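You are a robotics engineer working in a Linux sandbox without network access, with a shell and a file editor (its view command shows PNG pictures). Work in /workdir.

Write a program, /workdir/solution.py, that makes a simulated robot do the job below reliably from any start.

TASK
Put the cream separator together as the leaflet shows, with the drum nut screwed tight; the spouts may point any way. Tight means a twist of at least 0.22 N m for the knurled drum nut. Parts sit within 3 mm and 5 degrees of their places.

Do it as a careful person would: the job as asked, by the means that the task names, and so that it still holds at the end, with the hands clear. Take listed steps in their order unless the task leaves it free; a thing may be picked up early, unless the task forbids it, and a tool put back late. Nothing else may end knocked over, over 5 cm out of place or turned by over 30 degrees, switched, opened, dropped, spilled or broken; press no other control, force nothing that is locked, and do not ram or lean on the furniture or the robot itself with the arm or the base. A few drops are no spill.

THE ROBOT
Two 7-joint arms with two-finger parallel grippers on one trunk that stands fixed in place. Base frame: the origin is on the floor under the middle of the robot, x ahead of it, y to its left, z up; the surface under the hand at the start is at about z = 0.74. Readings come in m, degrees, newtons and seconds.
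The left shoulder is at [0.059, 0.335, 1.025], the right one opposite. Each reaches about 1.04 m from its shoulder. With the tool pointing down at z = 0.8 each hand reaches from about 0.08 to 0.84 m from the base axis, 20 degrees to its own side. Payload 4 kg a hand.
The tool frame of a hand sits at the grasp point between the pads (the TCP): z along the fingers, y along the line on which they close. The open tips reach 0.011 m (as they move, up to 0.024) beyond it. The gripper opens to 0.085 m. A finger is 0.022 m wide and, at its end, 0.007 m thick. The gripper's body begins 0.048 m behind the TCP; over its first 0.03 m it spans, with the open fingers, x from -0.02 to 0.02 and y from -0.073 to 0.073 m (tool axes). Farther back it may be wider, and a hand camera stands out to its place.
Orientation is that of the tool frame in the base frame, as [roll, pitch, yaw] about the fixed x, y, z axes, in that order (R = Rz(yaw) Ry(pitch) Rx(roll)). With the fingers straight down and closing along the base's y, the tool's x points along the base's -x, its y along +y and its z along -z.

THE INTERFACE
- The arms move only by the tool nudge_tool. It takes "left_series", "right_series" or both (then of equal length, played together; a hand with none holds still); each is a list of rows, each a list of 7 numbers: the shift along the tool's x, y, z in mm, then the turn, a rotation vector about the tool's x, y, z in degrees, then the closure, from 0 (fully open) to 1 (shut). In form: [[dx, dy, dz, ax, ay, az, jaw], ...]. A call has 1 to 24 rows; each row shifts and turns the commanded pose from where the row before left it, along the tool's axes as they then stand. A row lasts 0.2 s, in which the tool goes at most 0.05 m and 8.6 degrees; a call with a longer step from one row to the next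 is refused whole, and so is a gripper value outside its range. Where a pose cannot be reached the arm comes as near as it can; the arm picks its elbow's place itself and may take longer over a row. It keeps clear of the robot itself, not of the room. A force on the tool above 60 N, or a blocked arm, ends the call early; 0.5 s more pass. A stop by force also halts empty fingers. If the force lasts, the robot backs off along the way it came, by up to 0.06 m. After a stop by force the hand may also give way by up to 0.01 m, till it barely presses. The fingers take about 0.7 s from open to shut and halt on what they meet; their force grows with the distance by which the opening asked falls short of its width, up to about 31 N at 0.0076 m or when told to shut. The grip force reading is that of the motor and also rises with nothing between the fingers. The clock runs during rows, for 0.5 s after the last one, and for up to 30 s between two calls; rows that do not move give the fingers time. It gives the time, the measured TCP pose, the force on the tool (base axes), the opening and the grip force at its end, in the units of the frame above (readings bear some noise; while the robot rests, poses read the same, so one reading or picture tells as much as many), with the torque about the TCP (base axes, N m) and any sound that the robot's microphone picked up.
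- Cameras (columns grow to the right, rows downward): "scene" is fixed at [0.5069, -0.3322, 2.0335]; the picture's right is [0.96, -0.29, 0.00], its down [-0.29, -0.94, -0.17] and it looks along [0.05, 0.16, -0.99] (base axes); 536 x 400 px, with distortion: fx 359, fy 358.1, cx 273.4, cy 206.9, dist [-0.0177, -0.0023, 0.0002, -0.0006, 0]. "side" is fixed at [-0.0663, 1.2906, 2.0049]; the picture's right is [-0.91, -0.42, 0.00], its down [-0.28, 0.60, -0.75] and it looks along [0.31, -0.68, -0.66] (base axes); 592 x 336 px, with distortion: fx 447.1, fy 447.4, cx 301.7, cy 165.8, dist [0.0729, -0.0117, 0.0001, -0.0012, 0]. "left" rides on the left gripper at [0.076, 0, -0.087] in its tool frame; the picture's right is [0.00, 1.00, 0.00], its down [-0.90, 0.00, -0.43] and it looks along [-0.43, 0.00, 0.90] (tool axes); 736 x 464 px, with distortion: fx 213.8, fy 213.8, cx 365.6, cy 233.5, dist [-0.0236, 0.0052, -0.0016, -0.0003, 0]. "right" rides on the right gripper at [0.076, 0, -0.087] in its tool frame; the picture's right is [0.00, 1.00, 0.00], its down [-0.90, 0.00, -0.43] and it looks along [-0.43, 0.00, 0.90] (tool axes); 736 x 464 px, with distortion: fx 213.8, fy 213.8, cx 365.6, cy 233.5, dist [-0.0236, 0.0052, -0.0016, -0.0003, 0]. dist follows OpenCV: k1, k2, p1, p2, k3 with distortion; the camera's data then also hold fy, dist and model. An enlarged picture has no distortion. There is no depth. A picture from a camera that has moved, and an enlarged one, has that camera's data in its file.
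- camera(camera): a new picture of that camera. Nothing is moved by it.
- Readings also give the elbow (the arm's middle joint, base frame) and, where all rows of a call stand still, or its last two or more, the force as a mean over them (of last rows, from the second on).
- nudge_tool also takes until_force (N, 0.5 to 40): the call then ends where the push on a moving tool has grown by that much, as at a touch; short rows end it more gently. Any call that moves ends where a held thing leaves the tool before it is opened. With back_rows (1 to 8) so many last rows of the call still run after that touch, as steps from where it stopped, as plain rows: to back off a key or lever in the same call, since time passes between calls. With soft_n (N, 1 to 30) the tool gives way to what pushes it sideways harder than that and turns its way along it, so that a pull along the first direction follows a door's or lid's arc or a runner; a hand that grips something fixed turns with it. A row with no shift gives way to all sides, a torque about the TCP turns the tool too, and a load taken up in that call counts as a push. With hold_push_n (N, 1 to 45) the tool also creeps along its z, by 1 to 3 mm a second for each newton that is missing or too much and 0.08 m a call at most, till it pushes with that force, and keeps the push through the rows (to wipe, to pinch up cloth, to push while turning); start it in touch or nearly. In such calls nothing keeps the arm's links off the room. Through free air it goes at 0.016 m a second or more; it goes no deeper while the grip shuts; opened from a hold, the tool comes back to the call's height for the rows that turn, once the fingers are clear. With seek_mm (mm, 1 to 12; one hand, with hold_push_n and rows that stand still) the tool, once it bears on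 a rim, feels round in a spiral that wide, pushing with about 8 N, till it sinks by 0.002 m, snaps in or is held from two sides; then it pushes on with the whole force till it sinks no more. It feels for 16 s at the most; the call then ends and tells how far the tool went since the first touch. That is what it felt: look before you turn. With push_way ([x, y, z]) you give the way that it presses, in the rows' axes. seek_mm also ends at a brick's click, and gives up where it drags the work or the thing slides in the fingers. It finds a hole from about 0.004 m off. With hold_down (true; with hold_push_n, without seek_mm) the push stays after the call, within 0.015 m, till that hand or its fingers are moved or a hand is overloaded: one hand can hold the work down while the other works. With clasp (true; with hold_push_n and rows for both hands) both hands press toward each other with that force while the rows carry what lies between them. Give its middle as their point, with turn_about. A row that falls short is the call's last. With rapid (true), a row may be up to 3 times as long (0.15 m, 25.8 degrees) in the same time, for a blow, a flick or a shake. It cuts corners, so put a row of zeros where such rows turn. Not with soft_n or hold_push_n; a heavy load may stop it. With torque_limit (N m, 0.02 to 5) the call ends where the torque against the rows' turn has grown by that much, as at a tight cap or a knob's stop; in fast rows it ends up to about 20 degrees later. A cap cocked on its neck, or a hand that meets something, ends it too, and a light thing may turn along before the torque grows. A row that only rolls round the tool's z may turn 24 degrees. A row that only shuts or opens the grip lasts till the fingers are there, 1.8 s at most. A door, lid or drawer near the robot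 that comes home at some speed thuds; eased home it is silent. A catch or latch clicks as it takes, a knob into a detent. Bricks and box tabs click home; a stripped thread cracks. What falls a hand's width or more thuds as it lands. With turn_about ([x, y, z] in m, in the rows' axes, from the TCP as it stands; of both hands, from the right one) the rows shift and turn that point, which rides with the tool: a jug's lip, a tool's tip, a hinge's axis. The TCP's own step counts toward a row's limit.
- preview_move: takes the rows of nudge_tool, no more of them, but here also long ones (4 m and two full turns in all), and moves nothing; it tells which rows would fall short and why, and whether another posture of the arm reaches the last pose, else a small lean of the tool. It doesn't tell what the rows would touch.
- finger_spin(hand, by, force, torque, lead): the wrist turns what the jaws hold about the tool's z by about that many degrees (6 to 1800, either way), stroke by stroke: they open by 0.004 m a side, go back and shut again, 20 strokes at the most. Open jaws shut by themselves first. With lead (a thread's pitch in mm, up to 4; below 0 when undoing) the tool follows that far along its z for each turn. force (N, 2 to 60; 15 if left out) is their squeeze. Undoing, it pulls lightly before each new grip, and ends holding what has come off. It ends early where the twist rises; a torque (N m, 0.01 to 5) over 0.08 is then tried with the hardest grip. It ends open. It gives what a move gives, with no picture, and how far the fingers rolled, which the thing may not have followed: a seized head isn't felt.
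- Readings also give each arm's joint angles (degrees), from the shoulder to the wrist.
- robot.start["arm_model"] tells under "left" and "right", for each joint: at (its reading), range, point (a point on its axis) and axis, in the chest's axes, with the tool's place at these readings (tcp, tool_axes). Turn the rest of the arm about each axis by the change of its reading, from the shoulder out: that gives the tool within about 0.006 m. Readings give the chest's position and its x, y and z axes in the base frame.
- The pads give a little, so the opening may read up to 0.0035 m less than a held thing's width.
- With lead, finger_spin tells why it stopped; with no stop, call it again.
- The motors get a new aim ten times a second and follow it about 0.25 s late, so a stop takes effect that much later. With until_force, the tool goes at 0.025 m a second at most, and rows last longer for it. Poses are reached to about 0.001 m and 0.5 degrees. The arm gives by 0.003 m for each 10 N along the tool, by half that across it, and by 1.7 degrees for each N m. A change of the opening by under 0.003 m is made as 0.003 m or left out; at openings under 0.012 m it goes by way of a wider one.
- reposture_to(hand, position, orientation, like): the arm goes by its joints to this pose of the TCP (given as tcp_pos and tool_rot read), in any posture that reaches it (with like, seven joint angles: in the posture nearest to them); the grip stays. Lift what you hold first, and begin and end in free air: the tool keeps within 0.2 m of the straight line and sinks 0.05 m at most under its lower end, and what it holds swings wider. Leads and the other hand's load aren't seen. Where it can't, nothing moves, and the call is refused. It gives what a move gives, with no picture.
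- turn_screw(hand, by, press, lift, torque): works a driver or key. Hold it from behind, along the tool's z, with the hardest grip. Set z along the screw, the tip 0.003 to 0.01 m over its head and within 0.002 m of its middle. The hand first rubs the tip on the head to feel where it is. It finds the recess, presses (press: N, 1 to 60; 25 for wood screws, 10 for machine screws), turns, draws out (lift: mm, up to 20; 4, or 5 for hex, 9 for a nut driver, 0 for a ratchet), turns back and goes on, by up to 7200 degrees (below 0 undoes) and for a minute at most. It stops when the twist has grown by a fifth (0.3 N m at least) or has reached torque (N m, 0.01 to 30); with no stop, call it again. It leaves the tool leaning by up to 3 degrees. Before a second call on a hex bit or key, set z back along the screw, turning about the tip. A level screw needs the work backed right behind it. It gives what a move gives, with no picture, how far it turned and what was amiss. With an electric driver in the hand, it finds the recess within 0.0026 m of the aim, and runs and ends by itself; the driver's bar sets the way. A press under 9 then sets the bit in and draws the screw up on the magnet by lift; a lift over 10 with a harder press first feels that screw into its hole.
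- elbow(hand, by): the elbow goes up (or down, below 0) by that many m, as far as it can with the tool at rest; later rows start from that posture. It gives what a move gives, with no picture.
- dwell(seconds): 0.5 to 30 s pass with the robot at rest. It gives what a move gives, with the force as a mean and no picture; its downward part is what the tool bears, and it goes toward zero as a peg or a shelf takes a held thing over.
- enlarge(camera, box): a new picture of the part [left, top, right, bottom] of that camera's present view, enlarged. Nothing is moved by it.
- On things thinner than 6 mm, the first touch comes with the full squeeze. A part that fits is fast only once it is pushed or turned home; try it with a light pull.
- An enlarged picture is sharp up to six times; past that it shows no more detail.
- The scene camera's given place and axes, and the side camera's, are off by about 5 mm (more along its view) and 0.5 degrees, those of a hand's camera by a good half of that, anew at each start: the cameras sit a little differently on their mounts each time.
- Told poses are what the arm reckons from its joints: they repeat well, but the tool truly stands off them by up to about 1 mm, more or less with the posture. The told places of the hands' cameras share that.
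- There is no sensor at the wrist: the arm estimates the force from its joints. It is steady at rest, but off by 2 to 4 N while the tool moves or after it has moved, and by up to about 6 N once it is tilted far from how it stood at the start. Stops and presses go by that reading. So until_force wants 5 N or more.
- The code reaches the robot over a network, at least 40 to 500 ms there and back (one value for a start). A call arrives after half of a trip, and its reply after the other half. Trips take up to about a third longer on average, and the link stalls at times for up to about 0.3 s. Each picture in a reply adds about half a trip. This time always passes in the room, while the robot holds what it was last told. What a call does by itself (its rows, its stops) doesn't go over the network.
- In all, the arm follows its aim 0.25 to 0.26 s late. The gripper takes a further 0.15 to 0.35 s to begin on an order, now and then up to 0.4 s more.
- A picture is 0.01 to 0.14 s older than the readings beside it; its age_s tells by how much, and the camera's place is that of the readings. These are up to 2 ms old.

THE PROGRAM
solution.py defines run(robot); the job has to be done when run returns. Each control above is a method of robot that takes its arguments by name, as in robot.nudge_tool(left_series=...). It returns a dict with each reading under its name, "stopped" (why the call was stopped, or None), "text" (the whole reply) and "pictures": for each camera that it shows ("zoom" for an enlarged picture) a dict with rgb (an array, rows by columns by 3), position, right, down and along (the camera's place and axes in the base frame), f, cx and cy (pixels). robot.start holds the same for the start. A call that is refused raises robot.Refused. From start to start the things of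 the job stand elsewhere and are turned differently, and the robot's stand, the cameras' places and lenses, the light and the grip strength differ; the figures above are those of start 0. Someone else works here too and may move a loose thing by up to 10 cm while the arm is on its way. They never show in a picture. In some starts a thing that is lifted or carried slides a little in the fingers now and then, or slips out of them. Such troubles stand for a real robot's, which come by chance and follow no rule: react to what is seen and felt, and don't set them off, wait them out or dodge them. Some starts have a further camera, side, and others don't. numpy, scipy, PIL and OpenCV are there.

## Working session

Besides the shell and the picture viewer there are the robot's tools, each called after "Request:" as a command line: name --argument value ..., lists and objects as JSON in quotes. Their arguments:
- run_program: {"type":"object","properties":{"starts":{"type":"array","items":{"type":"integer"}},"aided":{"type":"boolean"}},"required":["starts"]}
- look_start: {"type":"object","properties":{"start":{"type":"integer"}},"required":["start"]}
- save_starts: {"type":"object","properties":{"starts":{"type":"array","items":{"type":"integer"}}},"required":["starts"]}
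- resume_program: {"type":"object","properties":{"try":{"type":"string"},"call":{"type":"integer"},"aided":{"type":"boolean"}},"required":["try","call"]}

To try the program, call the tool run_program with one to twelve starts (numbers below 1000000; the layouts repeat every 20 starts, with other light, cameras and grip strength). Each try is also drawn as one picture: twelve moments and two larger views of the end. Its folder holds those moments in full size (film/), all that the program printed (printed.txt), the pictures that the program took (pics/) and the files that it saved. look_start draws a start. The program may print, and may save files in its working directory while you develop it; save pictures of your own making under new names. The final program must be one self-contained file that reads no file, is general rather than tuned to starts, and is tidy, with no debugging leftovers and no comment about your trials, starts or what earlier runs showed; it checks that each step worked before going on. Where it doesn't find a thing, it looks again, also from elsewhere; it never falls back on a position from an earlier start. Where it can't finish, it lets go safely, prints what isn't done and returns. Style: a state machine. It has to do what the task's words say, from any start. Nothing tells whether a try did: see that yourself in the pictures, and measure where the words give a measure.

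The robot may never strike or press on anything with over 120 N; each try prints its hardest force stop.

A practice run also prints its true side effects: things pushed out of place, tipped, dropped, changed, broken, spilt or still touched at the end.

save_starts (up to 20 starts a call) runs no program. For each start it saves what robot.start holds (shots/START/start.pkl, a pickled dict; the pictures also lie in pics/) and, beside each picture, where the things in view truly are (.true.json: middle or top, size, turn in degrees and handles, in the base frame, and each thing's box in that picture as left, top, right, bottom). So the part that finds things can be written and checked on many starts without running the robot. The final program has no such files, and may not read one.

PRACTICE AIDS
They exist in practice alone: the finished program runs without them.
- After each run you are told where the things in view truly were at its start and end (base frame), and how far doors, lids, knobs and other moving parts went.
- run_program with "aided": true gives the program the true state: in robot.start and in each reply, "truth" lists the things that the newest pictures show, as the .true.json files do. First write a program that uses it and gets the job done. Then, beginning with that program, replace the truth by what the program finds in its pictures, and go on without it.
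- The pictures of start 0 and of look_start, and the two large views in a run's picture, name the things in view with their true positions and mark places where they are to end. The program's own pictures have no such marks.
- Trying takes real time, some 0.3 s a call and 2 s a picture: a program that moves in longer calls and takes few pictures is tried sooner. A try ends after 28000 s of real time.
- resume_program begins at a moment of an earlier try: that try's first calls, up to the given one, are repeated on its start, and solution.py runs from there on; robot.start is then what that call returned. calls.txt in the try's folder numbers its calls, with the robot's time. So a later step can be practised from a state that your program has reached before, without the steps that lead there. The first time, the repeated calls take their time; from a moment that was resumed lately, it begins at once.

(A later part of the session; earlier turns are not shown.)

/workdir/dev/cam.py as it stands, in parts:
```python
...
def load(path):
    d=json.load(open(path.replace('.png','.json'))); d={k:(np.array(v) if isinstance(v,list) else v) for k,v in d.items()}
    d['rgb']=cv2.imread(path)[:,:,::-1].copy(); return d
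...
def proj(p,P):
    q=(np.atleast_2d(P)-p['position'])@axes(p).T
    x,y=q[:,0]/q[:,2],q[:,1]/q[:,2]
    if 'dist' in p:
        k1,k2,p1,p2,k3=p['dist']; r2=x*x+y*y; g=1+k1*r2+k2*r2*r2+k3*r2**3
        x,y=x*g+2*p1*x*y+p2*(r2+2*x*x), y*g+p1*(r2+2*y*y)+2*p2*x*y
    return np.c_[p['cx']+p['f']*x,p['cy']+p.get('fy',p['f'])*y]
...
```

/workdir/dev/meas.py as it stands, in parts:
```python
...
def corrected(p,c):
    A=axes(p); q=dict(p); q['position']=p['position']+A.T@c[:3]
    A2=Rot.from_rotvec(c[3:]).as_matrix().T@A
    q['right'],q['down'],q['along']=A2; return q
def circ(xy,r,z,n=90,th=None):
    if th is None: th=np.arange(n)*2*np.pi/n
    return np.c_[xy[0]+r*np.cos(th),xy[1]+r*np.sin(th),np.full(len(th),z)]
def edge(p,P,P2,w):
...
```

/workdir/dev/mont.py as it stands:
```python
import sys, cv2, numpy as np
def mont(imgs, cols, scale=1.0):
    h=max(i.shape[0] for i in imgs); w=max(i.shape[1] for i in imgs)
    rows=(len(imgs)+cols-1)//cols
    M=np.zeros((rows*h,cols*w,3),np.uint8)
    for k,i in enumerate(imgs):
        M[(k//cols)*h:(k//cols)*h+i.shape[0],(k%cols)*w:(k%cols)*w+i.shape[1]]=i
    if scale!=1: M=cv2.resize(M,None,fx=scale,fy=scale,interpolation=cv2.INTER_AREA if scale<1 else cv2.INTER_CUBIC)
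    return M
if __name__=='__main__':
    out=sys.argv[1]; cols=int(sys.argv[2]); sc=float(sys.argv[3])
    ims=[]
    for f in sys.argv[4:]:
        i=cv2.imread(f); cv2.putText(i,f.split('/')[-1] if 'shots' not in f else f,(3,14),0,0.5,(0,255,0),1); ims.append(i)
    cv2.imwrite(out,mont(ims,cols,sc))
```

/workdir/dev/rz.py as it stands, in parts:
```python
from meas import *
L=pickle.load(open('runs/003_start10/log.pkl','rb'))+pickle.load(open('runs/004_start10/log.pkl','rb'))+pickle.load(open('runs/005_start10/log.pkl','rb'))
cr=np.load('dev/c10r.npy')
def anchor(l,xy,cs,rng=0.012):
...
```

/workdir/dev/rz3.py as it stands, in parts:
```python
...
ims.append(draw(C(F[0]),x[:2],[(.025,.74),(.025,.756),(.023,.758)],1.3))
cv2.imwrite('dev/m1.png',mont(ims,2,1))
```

```bash
cd /workdir; d=$(ls -d runs/* | tail -1); grep -v '^left_\|^chest' $d/out.txt; cat > dev/t1.py <<'E'
from meas import *
import glob
d=sorted(glob.glob('runs/*'))[-1]
L=pickle.load(open(d+'/log.pkl','rb')); cr=np.load('dev/c10r.npy')
th=np.arange(120)*2*np.pi/120; x=np.array([.445,-.035,0])
for l in L:
    if l['tag']!='rep': continue
    p=corrected(l['pic'],cr)
    for w in (10,5,3,2):
        P=circ([0,0],.04,.752,th=th);P2=circ([0,0],.04,.752,th=th+.01)
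        u,n,ok=edge(p,P+x,P2+x,w); x=least_squares(lambda d:((proj(p,P+d)-u)*n).sum(1)[ok],x,loss='cauchy',f_scale=w/4,x_scale=1e-3).x
    print(x*1000,l['pic']['position'])
ims=[]
for l in L[-3:]:
    p=corrected(l['pic'],np.array([-.0043,0,.0044,0,0,0])); res=.0005
    xs=np.arange(-.13,.13,res); zs=np.arange(.27,-.04,-res); Z,X=np.meshgrid(zs,xs,indexing='ij')
    uv=proj(p,np.c_[.53+X.ravel(),np.full(X.size,-.15),.98+Z.ravel()]).reshape(*X.shape,2).astype(np.float32)
    im=cv2.remap(p['rgb'],uv[...,0],uv[...,1],cv2.INTER_CUBIC)[:,:,::-1].copy(); im=(255*(im/255.)**.6).astype(np.uint8)
    for i in range(0,im.shape[0],20):
        for j in range(0,im.shape[1],20): cv2.circle(im,(j,i),1+(j==260 or i==540),(0,0,255),-1)
    ims.append(im)
cv2.imwrite('dev/m1.png',mont(ims,3))
E
python3 dev/t1.py
```

```text
roll 7.5 [0.4997, -0.3002, 1.1005] [-179.8, -0.2, -0.3] [-2.0, -0.8, -0.4] [0.01, -0.25, -0.08] None 
[43.8, 24.7, 64.3, 77.2, -22.4, 91.3, 17.4]
zero 11.0 [0.4481, -0.0364, 0.9189] [179.9, 0.1, 0.3] [0.9, -0.4, -0.1] [0.12, 0.18, 0.0] None [0.0759 0.0013 0.0865]
zero 12.3 [0.4481, -0.0364, 0.9189] [179.9, 0.1, 0.3] [0.8, -0.5, -0.1] [0.12, 0.19, 0.01] None [0.0759 0.0013 0.0864]
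zero 13.7 [0.4481, -0.0364, 0.9189] [179.9, 0.1, 0.3] [0.9, -0.4, -0.1] [0.1, 0.2, -0.01] None [0.0759 0.0013 0.0864]
x.3 15.0 [0.4481, -0.0364, 0.9189] [179.9, 0.1, 0.3] [1.0, -0.4, -0.3] [0.1, 0.2, -0.01] None [0.0759 0.0013 0.0864]
x.3 16.3 [0.4495, -0.0362, 0.9185] [179.9, 0.1, 0.3] [0.9, 0.2, 0.4] [-0.05, 0.21, 0.01] None [0.0755 0.0011 0.0868]
x.3 17.7 [0.4494, -0.0362, 0.9185] [179.9, 0.1, 0.3] [0.9, 0.3, 0.2] [-0.06, 0.2, 0.02] None [0.0756 0.0011 0.0868]
x.3 19.0 [0.4494, -0.0362, 0.9185] [179.9, 0.1, 0.3] [0.8, 0.4, 0.2] [-0.08, 0.19, 0.03] None [0.0756 0.0011 0.0868]
up 20.7 [0.4499, -0.0362, 0.9993] [179.9, 0.1, 0.3] [0.3, -0.3, 0.5] [-0.05, 0.15, 0.06] None [0.0756 0.0013 0.0863]
down 22.2 [0.45, -0.0367, 0.9191] [179.9, 0.2, 0.3] [-0.1, -0.9, 0.1] [-0.04, 0.05, -0.06] None [0.0754 0.0012 0.0861]
zero 23.6 [0.4497, -0.0366, 0.9189] [179.9, 0.1, 0.3] [0.2, -0.2, 0.3] [-0.13, 0.08, -0.03] None [0.0757 0.0011 0.0867]
up 25.1 [0.4495, -0.0359, 0.9994] [-180.0, 0.0, 0.3] [0.1, 0.3, -0.6] [-0.02, 0.17, -0.09] None [0.076  0.0007 0.0862]
down 26.8 [0.4493, -0.0361, 0.9181] [179.9, 0.2, 0.3] [1.6, 0.2, 0.4] [-0.14, 0.3, -0.03] None [0.0759 0.0013 0.0868]
zero 28.2 [0.4494, -0.036, 0.9185] [179.9, 0.1, 0.3] [1.7, -0.1, 0.3] [-0.07, 0.32, -0.02] None [0.0759 0.0011 0.0867]
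touch 34.8 [0.5206, -0.2906, 0.7639] [179.8, -0.1, -0.2] [-0.3, -0.4, 1.1] [-0.05, 0.14, 0.03] stopped in row 7 (right hand): the force on the tool changed by as much as was asked; the commanded pose now lies on the row's line, as far along as the tool got 
t: 34.8
right_tcp_pos: [0.5206, -0.2906, 0.7639]
right_tool_rot: [179.8, -0.1, -0.2]
right_wrist_force: [-0.3, -0.4, 1.1]
right_torque: [-0.05, 0.14, 0.03]
right_grip_width: 0.0
right_grasp_force: 25.5
right_joint angles: [33.2, 50.0, 45.0, 104.3, -47.8, 46.7, 36.5]
right_elbow: [0.3359, -0.158, 1.2919]
right joints allow a turn about the tool's z of: [230.0, -230.0]
stopped in row 7 (right hand): the force on the tool changed by as much as was asked; the commanded pose now lies on the row's line, as far along as the tool got
zero 36.0 [0.5208, -0.2904, 0.7639] [179.8, -0.1, -0.2] [0.0, -0.1, 0.5] [-0.09, 0.13, 0.01] None 
2 36.9 [0.5208, -0.2905, 0.7639] [179.9, -0.1, -0.2] [-0.9, -0.1, 4.3] [-0.1, 0.21, 0.03] None 
2 37.9 [0.5208, -0.2905, 0.7638] [179.9, -0.1, -0.2] [-2.1, -0.2, 8.7] [-0.1, 0.24, 0.03] None 
zero 39.0 [0.5208, -0.2905, 0.7638] [179.9, -0.1, -0.2] [-1.9, -0.2, 8.6] [-0.1, 0.26, 0.05] None 
zero 40.2 [0.5208, -0.2905, 0.7638] [179.9, -0.1, -0.2] [-1.9, -0.2, 8.8] [-0.11, 0.25, 0.03] None 
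up20 41.1 [0.5207, -0.2906, 0.7797] [179.8, -0.2, -0.2] [1.2, 0.9, -1.1] [-0.18, 0.2, -0.12] None 
zero 42.3 [0.5207, -0.2907, 0.7798] [179.8, -0.1, -0.2] [1.0, 0.7, -1.1] [-0.16, 0.17, -0.1] None 
push 43.6 [0.5209, -0.2912, 0.7708] [179.9, -0.1, -0.2] [0.8, -0.2, 0.1] [0.0, 0.21, 0.0] None 
.8, -0.2, 0.1]
right_mean force: [1.04, 0.35, -0.63]
right_torque: [0.0, 0.21, 0.0]
right_grip_width: 0.0
right_grasp_force: 24.9
right_joint angles: [33.2, 49.2, 45.2, 104.2, -46.8, 47.2, 35.8]
right_elbow: [0.333, -0.1602, 1.2959]
right joints allow a turn about the tool's z of: [230.0, -230.0]
zero 44.8 [0.521, -0.2911, 0.7711] [179.9, -0.1, -0.2] [0.9, -0.2, -0.1] [-0.01, 0.21, 0.0] None 
up20 45.7 [0.52, -0.2905, 0.791] [179.9, -0.2, -0.2] [0.1, -0.4, -0.8] [0.05, -0.04, -0.09] None 
{'stopped': None, 'text': 'right hand would fall short: row 1 (row 1: joint 4 at its end (1 is at the shoulder); short by 0.181 m and 0.0 degrees; no clear posture reaches the last pose from here)', 'right hand would fall short': 'row 1 (row 1: joint 4 at its end (1 is at the shoulder); short by 0.181 m and 0.0 degrees; no clear posture reaches the last pose from here)', 'pictures': {}}
0.97 times; it has an f, cx and cy of its own 207.8 365.1 230.5 (461, 736, 3)
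4.56 times; it has an f, cx and cy of its own 975.6 437.3 612.5 (461, 736, 3)
[443.9122 -33.4132   0.3805] [ 0.524  -0.0351  1.0054]
[443.9158 -33.4137   0.3856] [ 0.524  -0.0351  1.0053]
[443.9017 -33.3963   0.3682] [ 0.524  -0.0351  1.0053]
[443.8976 -33.393    0.3863] [ 0.524  -0.0351  1.0053]
[443.9465 -33.4282   0.3975] [ 0.525  -0.0351  1.0053]
[443.9592 -33.4524   0.3444] [ 0.525  -0.0351  1.0053]
[443.9503 -33.4449   0.3302] [ 0.525  -0.0351  1.0053]
[443.9627 -33.3346   0.2849] [ 0.5255 -0.0349  1.0856]
[444.0384 -33.7124   0.4763] [ 0.5254 -0.0355  1.0052]
[444.0308 -33.7084   0.4621] [ 0.5254 -0.0355  1.0056]
[444.0562 -33.7231   0.338 ] [ 0.5255 -0.0352  1.0856]
[443.985  -33.3771   0.3085] [ 0.5252 -0.0348  1.0049]
[443.978  -33.3775   0.3228] [ 0.5253 -0.0349  1.0052]
```

View /workdir/dev/m1.png

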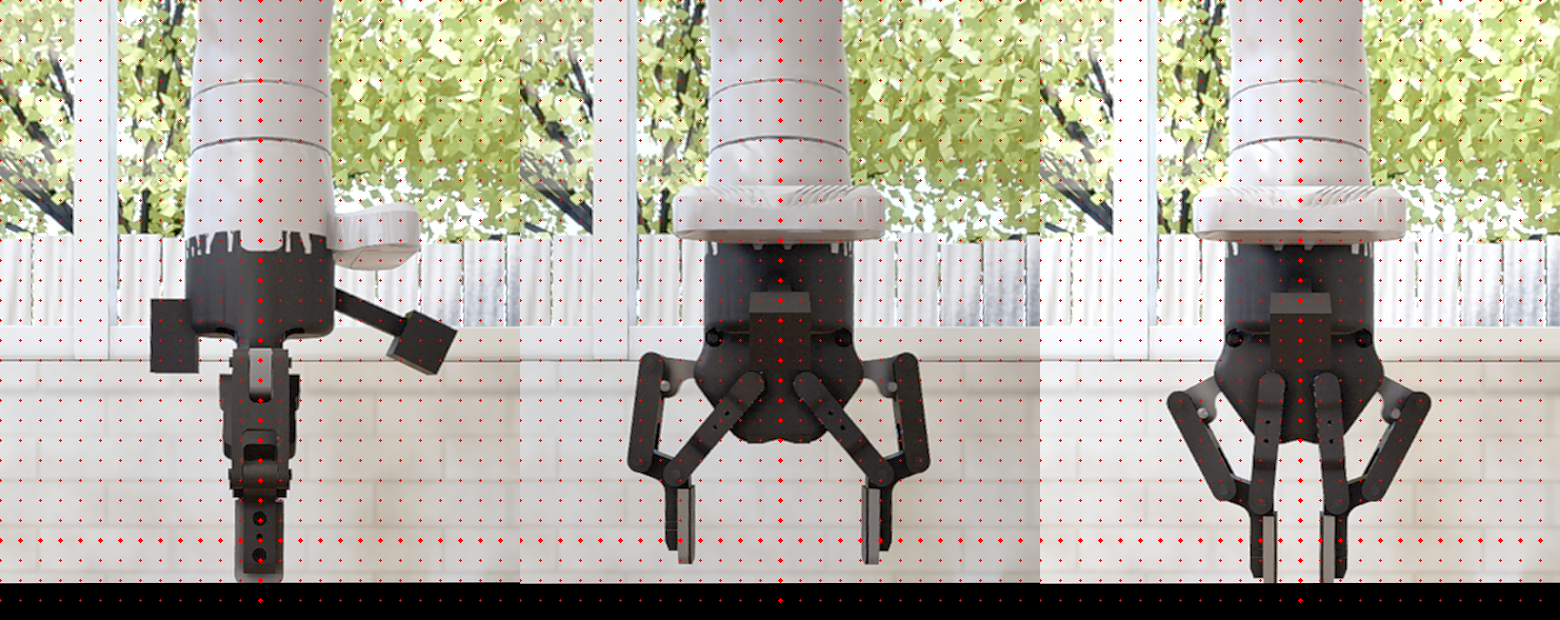

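```bash
mkdir -p /workdir/src; cd /workdir; cat > src/10_geom.py <<'E'
"""Puts the cream separator together as its leaflet shows.

The hand cameras find every part by fitting its known circular edges. Each part is taken
with the hand, heading and lean that reach both it and the separator, is measured again in
the fingers, is lowered by touch, and is checked on its seat before the next one follows.
Lengths are in metres unless a table says millimetres; angles are in degrees.
"""
import cv2
import numpy as np
from scipy.optimize import least_squares
from scipy.spatial.transform import Rotation

MM = 0.001
TABLE = 0.74
UP = np.array([0.0, 0.0, 1.0])
HANDS = ("left", "right")


class Trouble(Exception):
    """A step did not work; the message says how."""


# ---------------------------------------------------------------- rotations

def turn(vector):
    """Rotation matrix of a rotation vector given in degrees."""
    return Rotation.from_rotvec(np.radians(vector)).as_matrix()


def turn_vector(matrix):
    return np.degrees(Rotation.from_matrix(matrix).as_rotvec())


def unit(v):
    return v / np.maximum(np.linalg.norm(v, axis=-1, keepdims=True), 1e-12)


def level(heading):
    """Horizontal unit vector(s) that point to a heading."""
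    a = np.radians(heading)
    return np.stack([np.cos(a), np.sin(a), np.zeros_like(a)], axis=-1)


def heading_of(v):
    return np.degrees(np.arctan2(v[..., 1], v[..., 0]))


def wrap(angle):
    return (angle + 180.0) % 360.0 - 180.0


def attitude(heading, lean):
    """Tool axes with the camera side to `heading` and the fingers leaning that way."""
    heading, lean = np.broadcast_arrays(np.asarray(heading, float), np.radians(lean))
    out, lean = level(heading), lean[..., None]
    x = out * np.cos(lean) + UP * np.sin(lean)
    z = out * np.sin(lean) - UP * np.cos(lean)
    return np.stack([x, np.cross(z, x), z], axis=-1)


def tool_heading(axes):
    return heading_of(axes[..., 1]) + 90.0


def swing(start, end):
    """The shortest rotation that takes one unit vector to another."""
    axis = np.cross(start, end)
    return turn(unit(axis) * np.degrees(np.arctan2(np.linalg.norm(axis), start @ end)))


def signed_angle(a, b, axis):
    return np.degrees(np.arctan2((np.cross(a, b) * axis).sum(-1), (a * b).sum(-1)))


E
cat > src/20_arm.py <<'E'
# ---------------------------------------------------------------- the arms

UPPER_ARM, FOREARM, WRIST_TO_TCP = 0.4208, 0.3143, 0.3095
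FULL_OPENING = 0.085
CAMERA_PLACE = np.array([0.076, 0.0, -0.0866])
CAMERA_AXES = np.array([[0.0, 1.0, 0.0], [-0.9026, 0.0, -0.4305], [-0.4305, 0.0, 0.9026]])


class Arm:
    """One arm: its readings, what it can reach, and its moves."""

    def __init__(self, robot, readings, side):
        self.robot, self.readings, self.side = robot, readings, side
        self.outward = 1.0 if side == "left" else -1.0
        model = robot.start["arm_model"][side]
        self.shoulder = np.add(model["point"][1], robot.start["chest position"])
        self.opening = FULL_OPENING

    def read(self, name):
        return np.array(self.readings[f"{self.side}_{name}"], float)

    @property
    def place(self):
        return self.read("tcp_pos")

    @property
    def axes(self):
        return Rotation.from_euler("xyz", self.read("tool_rot"), degrees=True).as_matrix()

    @property
    def width(self):
        return float(self.read("grip_width"))

    def posture(self, place, axes):
        """Wrist distance and the three wrist angles of poses taken with the elbow up."""
        along = axes[..., 2]
        span = place - WRIST_TO_TCP * along - self.shoulder
        reach = np.linalg.norm(span, axis=-1, keepdims=True)
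        out = span / reach
        hinge = unit(np.cross(UP, out))
        run = (UPPER_ARM ** 2 - FOREARM ** 2 + reach ** 2) / (2 * reach)
        rise = np.sqrt(np.maximum(UPPER_ARM ** 2 - run ** 2, 0.0))
        forearm = unit(span - run * out - rise * np.cross(out, hinge))
        pivot = unit(np.cross(forearm, along))
        bend = np.degrees(np.arccos(np.clip((forearm * along).sum(-1), -1, 1)))
        return (reach[..., 0], signed_angle(hinge, pivot, forearm), bend,
                signed_angle(-pivot, axes[..., 1], along))

    def ease(self, place, axes):
        """Room that poses leave to the arm's limits: below 0 none, from 1 on plenty."""
        reach, twist, bend, roll = self.posture(place, axes)
        return np.min([(0.728 - reach) / 0.035, (reach - 0.262) / 0.05, (113 - bend) / 12,
                       (bend - 14) / 20, (125 - abs(twist)) / 40, (160 - abs(roll)) / 50], axis=0)

    def winding(self, place, axes):
        """Heading of the tool, counted from the direction in which the arm reaches."""
        wrist = place - WRIST_TO_TCP * axes[..., 2] - self.shoulder
        return wrap(tool_heading(axes) - heading_of(wrist)), heading_of(wrist)

    def line(self, start, end, step=0.045, angle=8.0):
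        """Poses from start (left out) to end, turning the way that the wrist allows."""
        (p0, a0), (p1, a1) = start, end
        (w0, b0), (w1, b1) = self.winding(p0, a0), self.winding(p1, a1)
        sweep = (w1 + b1) - (w0 + b0)
        if abs(wrap(sweep)) < 20:
            sweep = wrap(sweep)
        rest = turn_vector(a0.T @ turn(-sweep * UP) @ a1)
        count = int(np.ceil(max(np.linalg.norm(p1 - p0) / step, 1e-6,
                                np.linalg.norm(sweep * (a0.T @ UP) + rest) / angle,
                                np.linalg.norm(sweep * (a1.T @ UP) + rest) / angle)))
        share = np.arange(1, count + 1)[:, None] / count
        axes = turn(share * sweep * UP) @ a0 @ turn(share * rest)
        return list(zip(p0 + share * (p1 - p0), axes))

    def row(self, shift=(0, 0, 0), rotation=(0, 0, 0)):
        closure = np.clip(1 - self.opening / FULL_OPENING, 0, 1)
        return [float(v) for v in (*np.divide(shift, MM), *rotation, closure)]

    def rows(self, poses):
        p0, a0, rows = self.place, self.axes, []
        for p1, a1 in poses:
            rows.append(self.row(a0.T @ (p1 - p0), turn_vector(a0.T @ a1)))
            p0, a0 = p1, a1
        return rows

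    def call(self, control, **arguments):
        reply = getattr(self.robot, control)(**arguments)
        self.readings.update(reply)
        return reply

    def play(self, rows, **options):
        """Runs rows; returns why they were stopped, or None."""
        for first in range(0, len(rows), 24):
            series = {f"{self.side}_series": rows[first:first + 24]}
            stopped = self.call("nudge_tool", **series, **options)["stopped"]
            if stopped:
                return stopped
        return None

    def move(self, *waypoints, step=0.045, **options):
        """Goes through (place, axes) waypoints; returns why it was stopped, or None."""
        poses, last = [], (self.place, self.axes)
        for waypoint in waypoints:
            poses += self.line(last, waypoint, step)
            last = waypoint
        return self.play(self.rows(poses), **options)

    def grip(self, opening):
        self.opening = opening
        self.play([self.row()])

    def swivel(self):
        """How far the elbow has swung from its highest place."""
        out = unit(self.place - WRIST_TO_TCP * self.axes[:, 2] - self.shoulder)
        elbow = self.read("elbow") - self.shoulder
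        top, elbow = UP - out * out[2], elbow - out * (out @ elbow)
        return float(signed_angle(top, elbow, out))


E
cat src/10_geom.py src/20_arm.py > solution.py; cat >> solution.py <<'E'
import pickle
def run(robot):
    rd=dict(robot.start); A={h:Arm(robot,rd,h) for h in HANDS}; log=[]
    f=open('out.txt','w')
    def P(*a): print(*a,file=f); f.flush()
    def st(tag):
        for h,a in A.items(): P(tag,h,rd['t'],a.place,a.read('joint angles'),'swivel %.0f'%a.swivel(),np.round(a.posture(a.place,a.axes),2))
    rd.update(robot.nudge_tool(left_series=[[0,0,0,0,0,-22.5,0]]*8,right_series=[[0,0,0,0,0,22.5,0]]*8)); st('roll')
    def view(h,x,y,z,hd,lean):
        a=A[h]; ax=attitude(hd,lean); s=a.move((np.array([x,y,z])-ax@CAMERA_PLACE,ax))
        if s: P(s)
        if abs(a.swivel())>25: a.call('elbow',hand=h,by=0.2); P('elbow')
        r=robot.enlarge(camera=h,box=[157,0,578,265]); log.append(dict(h=h,pic=r['pictures']['zoom'],truth=r.get('truth')))
        P(h,rd['t'],a.place,a.read('joint angles'),'swivel %.0f'%a.swivel(),np.round(a.posture(a.place,a.axes),2))
    view('left',0.62,0.2,1.21,0,25); view('left',0.5,0.25,1.21,0,0); view('left',0.5,0.3,1.05,70,10);view('left',0.45,0.3,1.05,-70,10)
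    A['left'].move((np.array([0.35,0.5,1.1]),attitude(0,0)))
    view('right',0.5,-0.15,1.21,0,0); view('right',0.62,-0.15,1.21,0,25); view('right',0.62,-0.52,1.21,0,25); view('right',0.5,-0.52,1.21,0,0)
    view('right',0.55,-0.2,1.1,70,10); view('right',0.55,-0.3,1.1,-70,10)
    pickle.dump(log,open('log.pkl','wb'))
E
```

```text
(no output)
```

Request:
run_program --starts '[2,18]'

```text
start 2: the program ran to its end; ended at 38 s after 25 calls; force stops 0; side effects: none; picture: runs/007_start2/film.png
truly, at the start (base frame, m): separator motor base middle [0.58, -0.15, 0.796], turned -90.0 degrees; drum base middle [0.377, -0.012, 0.787], turned -94.0 degrees; brass distributor middle [0.407, -0.098, 0.768], turned -92.0 degrees; cone disc middle [0.436, 0.281, 0.771], turned -61.0 degrees; cone disc middle [0.479, 0.204, 0.771], turned -61.0 degrees; cone disc middle [0.522, 0.127, 0.771], turned -61.0 degrees; cone disc middle [0.513, 0.323, 0.771], turned -61.0 degrees; cone disc middle [0.556, 0.247, 0.771], turned -61.0 degrees; cone disc middle [0.599, 0.17, 0.771], turned -61.0 degrees; cone disc middle [0.59, 0.366, 0.771], turned -61.0 degrees; cone disc middle [0.633, 0.289, 0.771], turned -61.0 degrees; blue parting cone middle [0.675, 0.212, 0.776], turned -61.0 degrees; drum hood middle [0.39, -0.225, 0.774], turned 105.0 degrees; white skim spout middle [0.399, -0.388, 0.756], turned 175.0 degrees; yellow cream spout middle [0.596, -0.33, 0.756], turned 91.0 degrees; float chamber middle [0.602, -0.482, 0.774], turned -95.0 degrees
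truly, at the end (base frame, m): separator motor base middle [0.58, -0.15, 0.796], turned -90.0 degrees; drum base middle [0.377, -0.012, 0.787], turned -94.0 degrees; brass distributor middle [0.407, -0.098, 0.768], turned -92.0 degrees; cone disc middle [0.436, 0.281, 0.771], turned -61.0 degrees; cone disc middle [0.479, 0.204, 0.771], turned -61.0 degrees; cone disc middle [0.522, 0.127, 0.771], turned -61.0 degrees; cone disc middle [0.513, 0.323, 0.771], turned -61.0 degrees; cone disc middle [0.556, 0.247, 0.771], turned -61.0 degrees; cone disc middle [0.599, 0.17, 0.771], turned -61.0 degrees; cone disc middle [0.59, 0.366, 0.771], turned -61.0 degrees; cone disc middle [0.633, 0.289, 0.771], turned -61.0 degrees; blue parting cone middle [0.675, 0.212, 0.776], turned -61.0 degrees; drum hood middle [0.39, -0.225, 0.774], turned 105.0 degrees; white skim spout middle [0.399, -0.388, 0.756], turned 175.0 degrees; yellow cream spout middle [0.596, -0.33, 0.756], turned 91.0 degrees; float chamber middle [0.602, -0.482, 0.774], turned -95.0 degrees

start 18: the program ran to its end; ended at 49 s after 26 calls; force stops 0; side effects: none; picture: runs/007_start18/film.png
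truly, at the start (base frame, m): separator motor base middle [0.768, -0.138, 0.796], turned 19.0 degrees; drum base middle [0.353, 0.019, 0.787], turned -102.0 degrees; brass distributor middle [0.36, -0.163, 0.768], turned 126.0 degrees; cone disc middle [0.373, 0.348, 0.771], turned -100.0 degrees; cone disc middle [0.357, 0.261, 0.771], turned -100.0 degrees; cone disc middle [0.342, 0.175, 0.771], turned -100.0 degrees; cone disc middle [0.459, 0.332, 0.771], turned -100.0 degrees; cone disc middle [0.444, 0.246, 0.771], turned -100.0 degrees; cone disc middle [0.428, 0.159, 0.771], turned -100.0 degrees; cone disc middle [0.546, 0.317, 0.771], turned -100.0 degrees; cone disc middle [0.53, 0.23, 0.771], turned -100.0 degrees; blue parting cone middle [0.515, 0.143, 0.776], turned -100.0 degrees; drum hood middle [0.516, -0.192, 0.774], turned 6.0 degrees; white skim spout middle [0.377, -0.474, 0.756], turned -2.0 degrees; yellow cream spout middle [0.592, -0.356, 0.756], turned 88.0 degrees; float chamber middle [0.547, -0.52, 0.774], turned -102.0 degrees
truly, at the end (base frame, m): separator motor base middle [0.768, -0.138, 0.796], turned 19.0 degrees; drum base middle [0.353, 0.019, 0.787], turned -102.0 degrees; brass distributor middle [0.36, -0.163, 0.768], turned 126.0 degrees; cone disc middle [0.373, 0.348, 0.771], turned -100.0 degrees; cone disc middle [0.357, 0.261, 0.771], turned -100.0 degrees; cone disc middle [0.342, 0.175, 0.771], turned -100.0 degrees; cone disc middle [0.459, 0.332, 0.771], turned -100.0 degrees; cone disc middle [0.444, 0.246, 0.771], turned -100.0 degrees; cone disc middle [0.428, 0.159, 0.771], turned -100.0 degrees; cone disc middle [0.546, 0.317, 0.771], turned -100.0 degrees; cone disc middle [0.53, 0.23, 0.771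], turned -100.0 degrees; blue parting cone middle [0.515, 0.143, 0.776], turned -100.0 degrees; drum hood middle [0.516, -0.192, 0.774], turned 6.0 degrees; white skim spout middle [0.377, -0.474, 0.756], turned -2.0 degrees; yellow cream spout middle [0.592, -0.356, 0.756], turned 88.0 degrees; float chamber middle [0.547, -0.52, 0.774], turned -102.0 degrees
```

```bash
cd /workdir; d=$(ls -d runs/* | tail -1); cat $d/out.txt; python3 dev/mont.py dev/m1.png 4 0.66 $d/pics/*_zoom.png
```

```text
roll left 3.3 [0.437  0.1438 1.0995] [ 74.3  26.4  77.4  81.2 -25.8  92.2   0.3] swivel 38 [ 5.700e-01 -4.000e-02  8.579e+01 -2.711e+01]
roll right 3.3 [ 0.483  -0.2487  1.0637] [ 57.5  29.2  76.2  85.1 -28.5  87.5  17.8] swivel -39 [5.600e-01 8.000e-02 8.006e+01 1.167e+01]
elbow
left 7.7 [0.5879 0.1993 1.099 ] [ 28.3  14.9  13.7  84.9   3.6  56.7 -17.2] swivel 4 [  0.55   9.24  57.22 -22.33]
left 9.2 [0.4234 0.2497 1.1235] [23.5  7.5 13.2 84.2 -1.6 88.2 -9.9] swivel 2 [  0.55   0.16  88.16 -13.  ]
left 11.9 [0.4788 0.2448 0.9511] [ 34.3  21.9  21.7  99.9   2.3  58.9 -85.6] swivel 9 [  0.48  11.56  60.05 -95.57]
left 16.4 [0.4302 0.3562 0.9522] [-15.1  13.9  -3.1 110.3 -11.3  54.9  89. ] swivel -1 [  0.43 -12.24  54.87  89.06]
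elbow
right 22.0 [ 0.4242 -0.1502  1.1233] [ 66.1  16.4  55.9  79.2 -13.5  91.3 -11.7] swivel -20 [ 0.58 -0.   89.73 26.81]
right 23.6 [ 0.5872 -0.1495  1.0989] [ 61.2  22.7  55.7  82.3 -15.8  60.3  -6.8] swivel -24 [  0.57 -11.78  59.91  28.82]
right 26.4 [ 0.589 -0.521  1.1  ] [  8.8  22.2  52.1  81.9 -36.   66.3  47.9] swivel -23 [  0.57  12.2   58.96 -29.4 ]
right 28.0 [ 0.424  -0.5193  1.124 ] [ 12.9  17.4  58.   78.6 -15.   91.8  43.3] swivel -22 [  0.58   0.27  89.73 -26.81]
right 30.5 [ 0.5283 -0.2553  0.9998] [ 25.1  23.5  32.2  89.3 -23.1  69.5  83. ] swivel -14 [  0.53   9.66  66.27 -70.06]
elbow
right 37.4 [ 0.5302 -0.2444  1.0019] [ 31.6  25.   23.2  84.9   0.   70.2 -80.9] swivel -11 [  0.55 -10.23  71.31  90.58]
```

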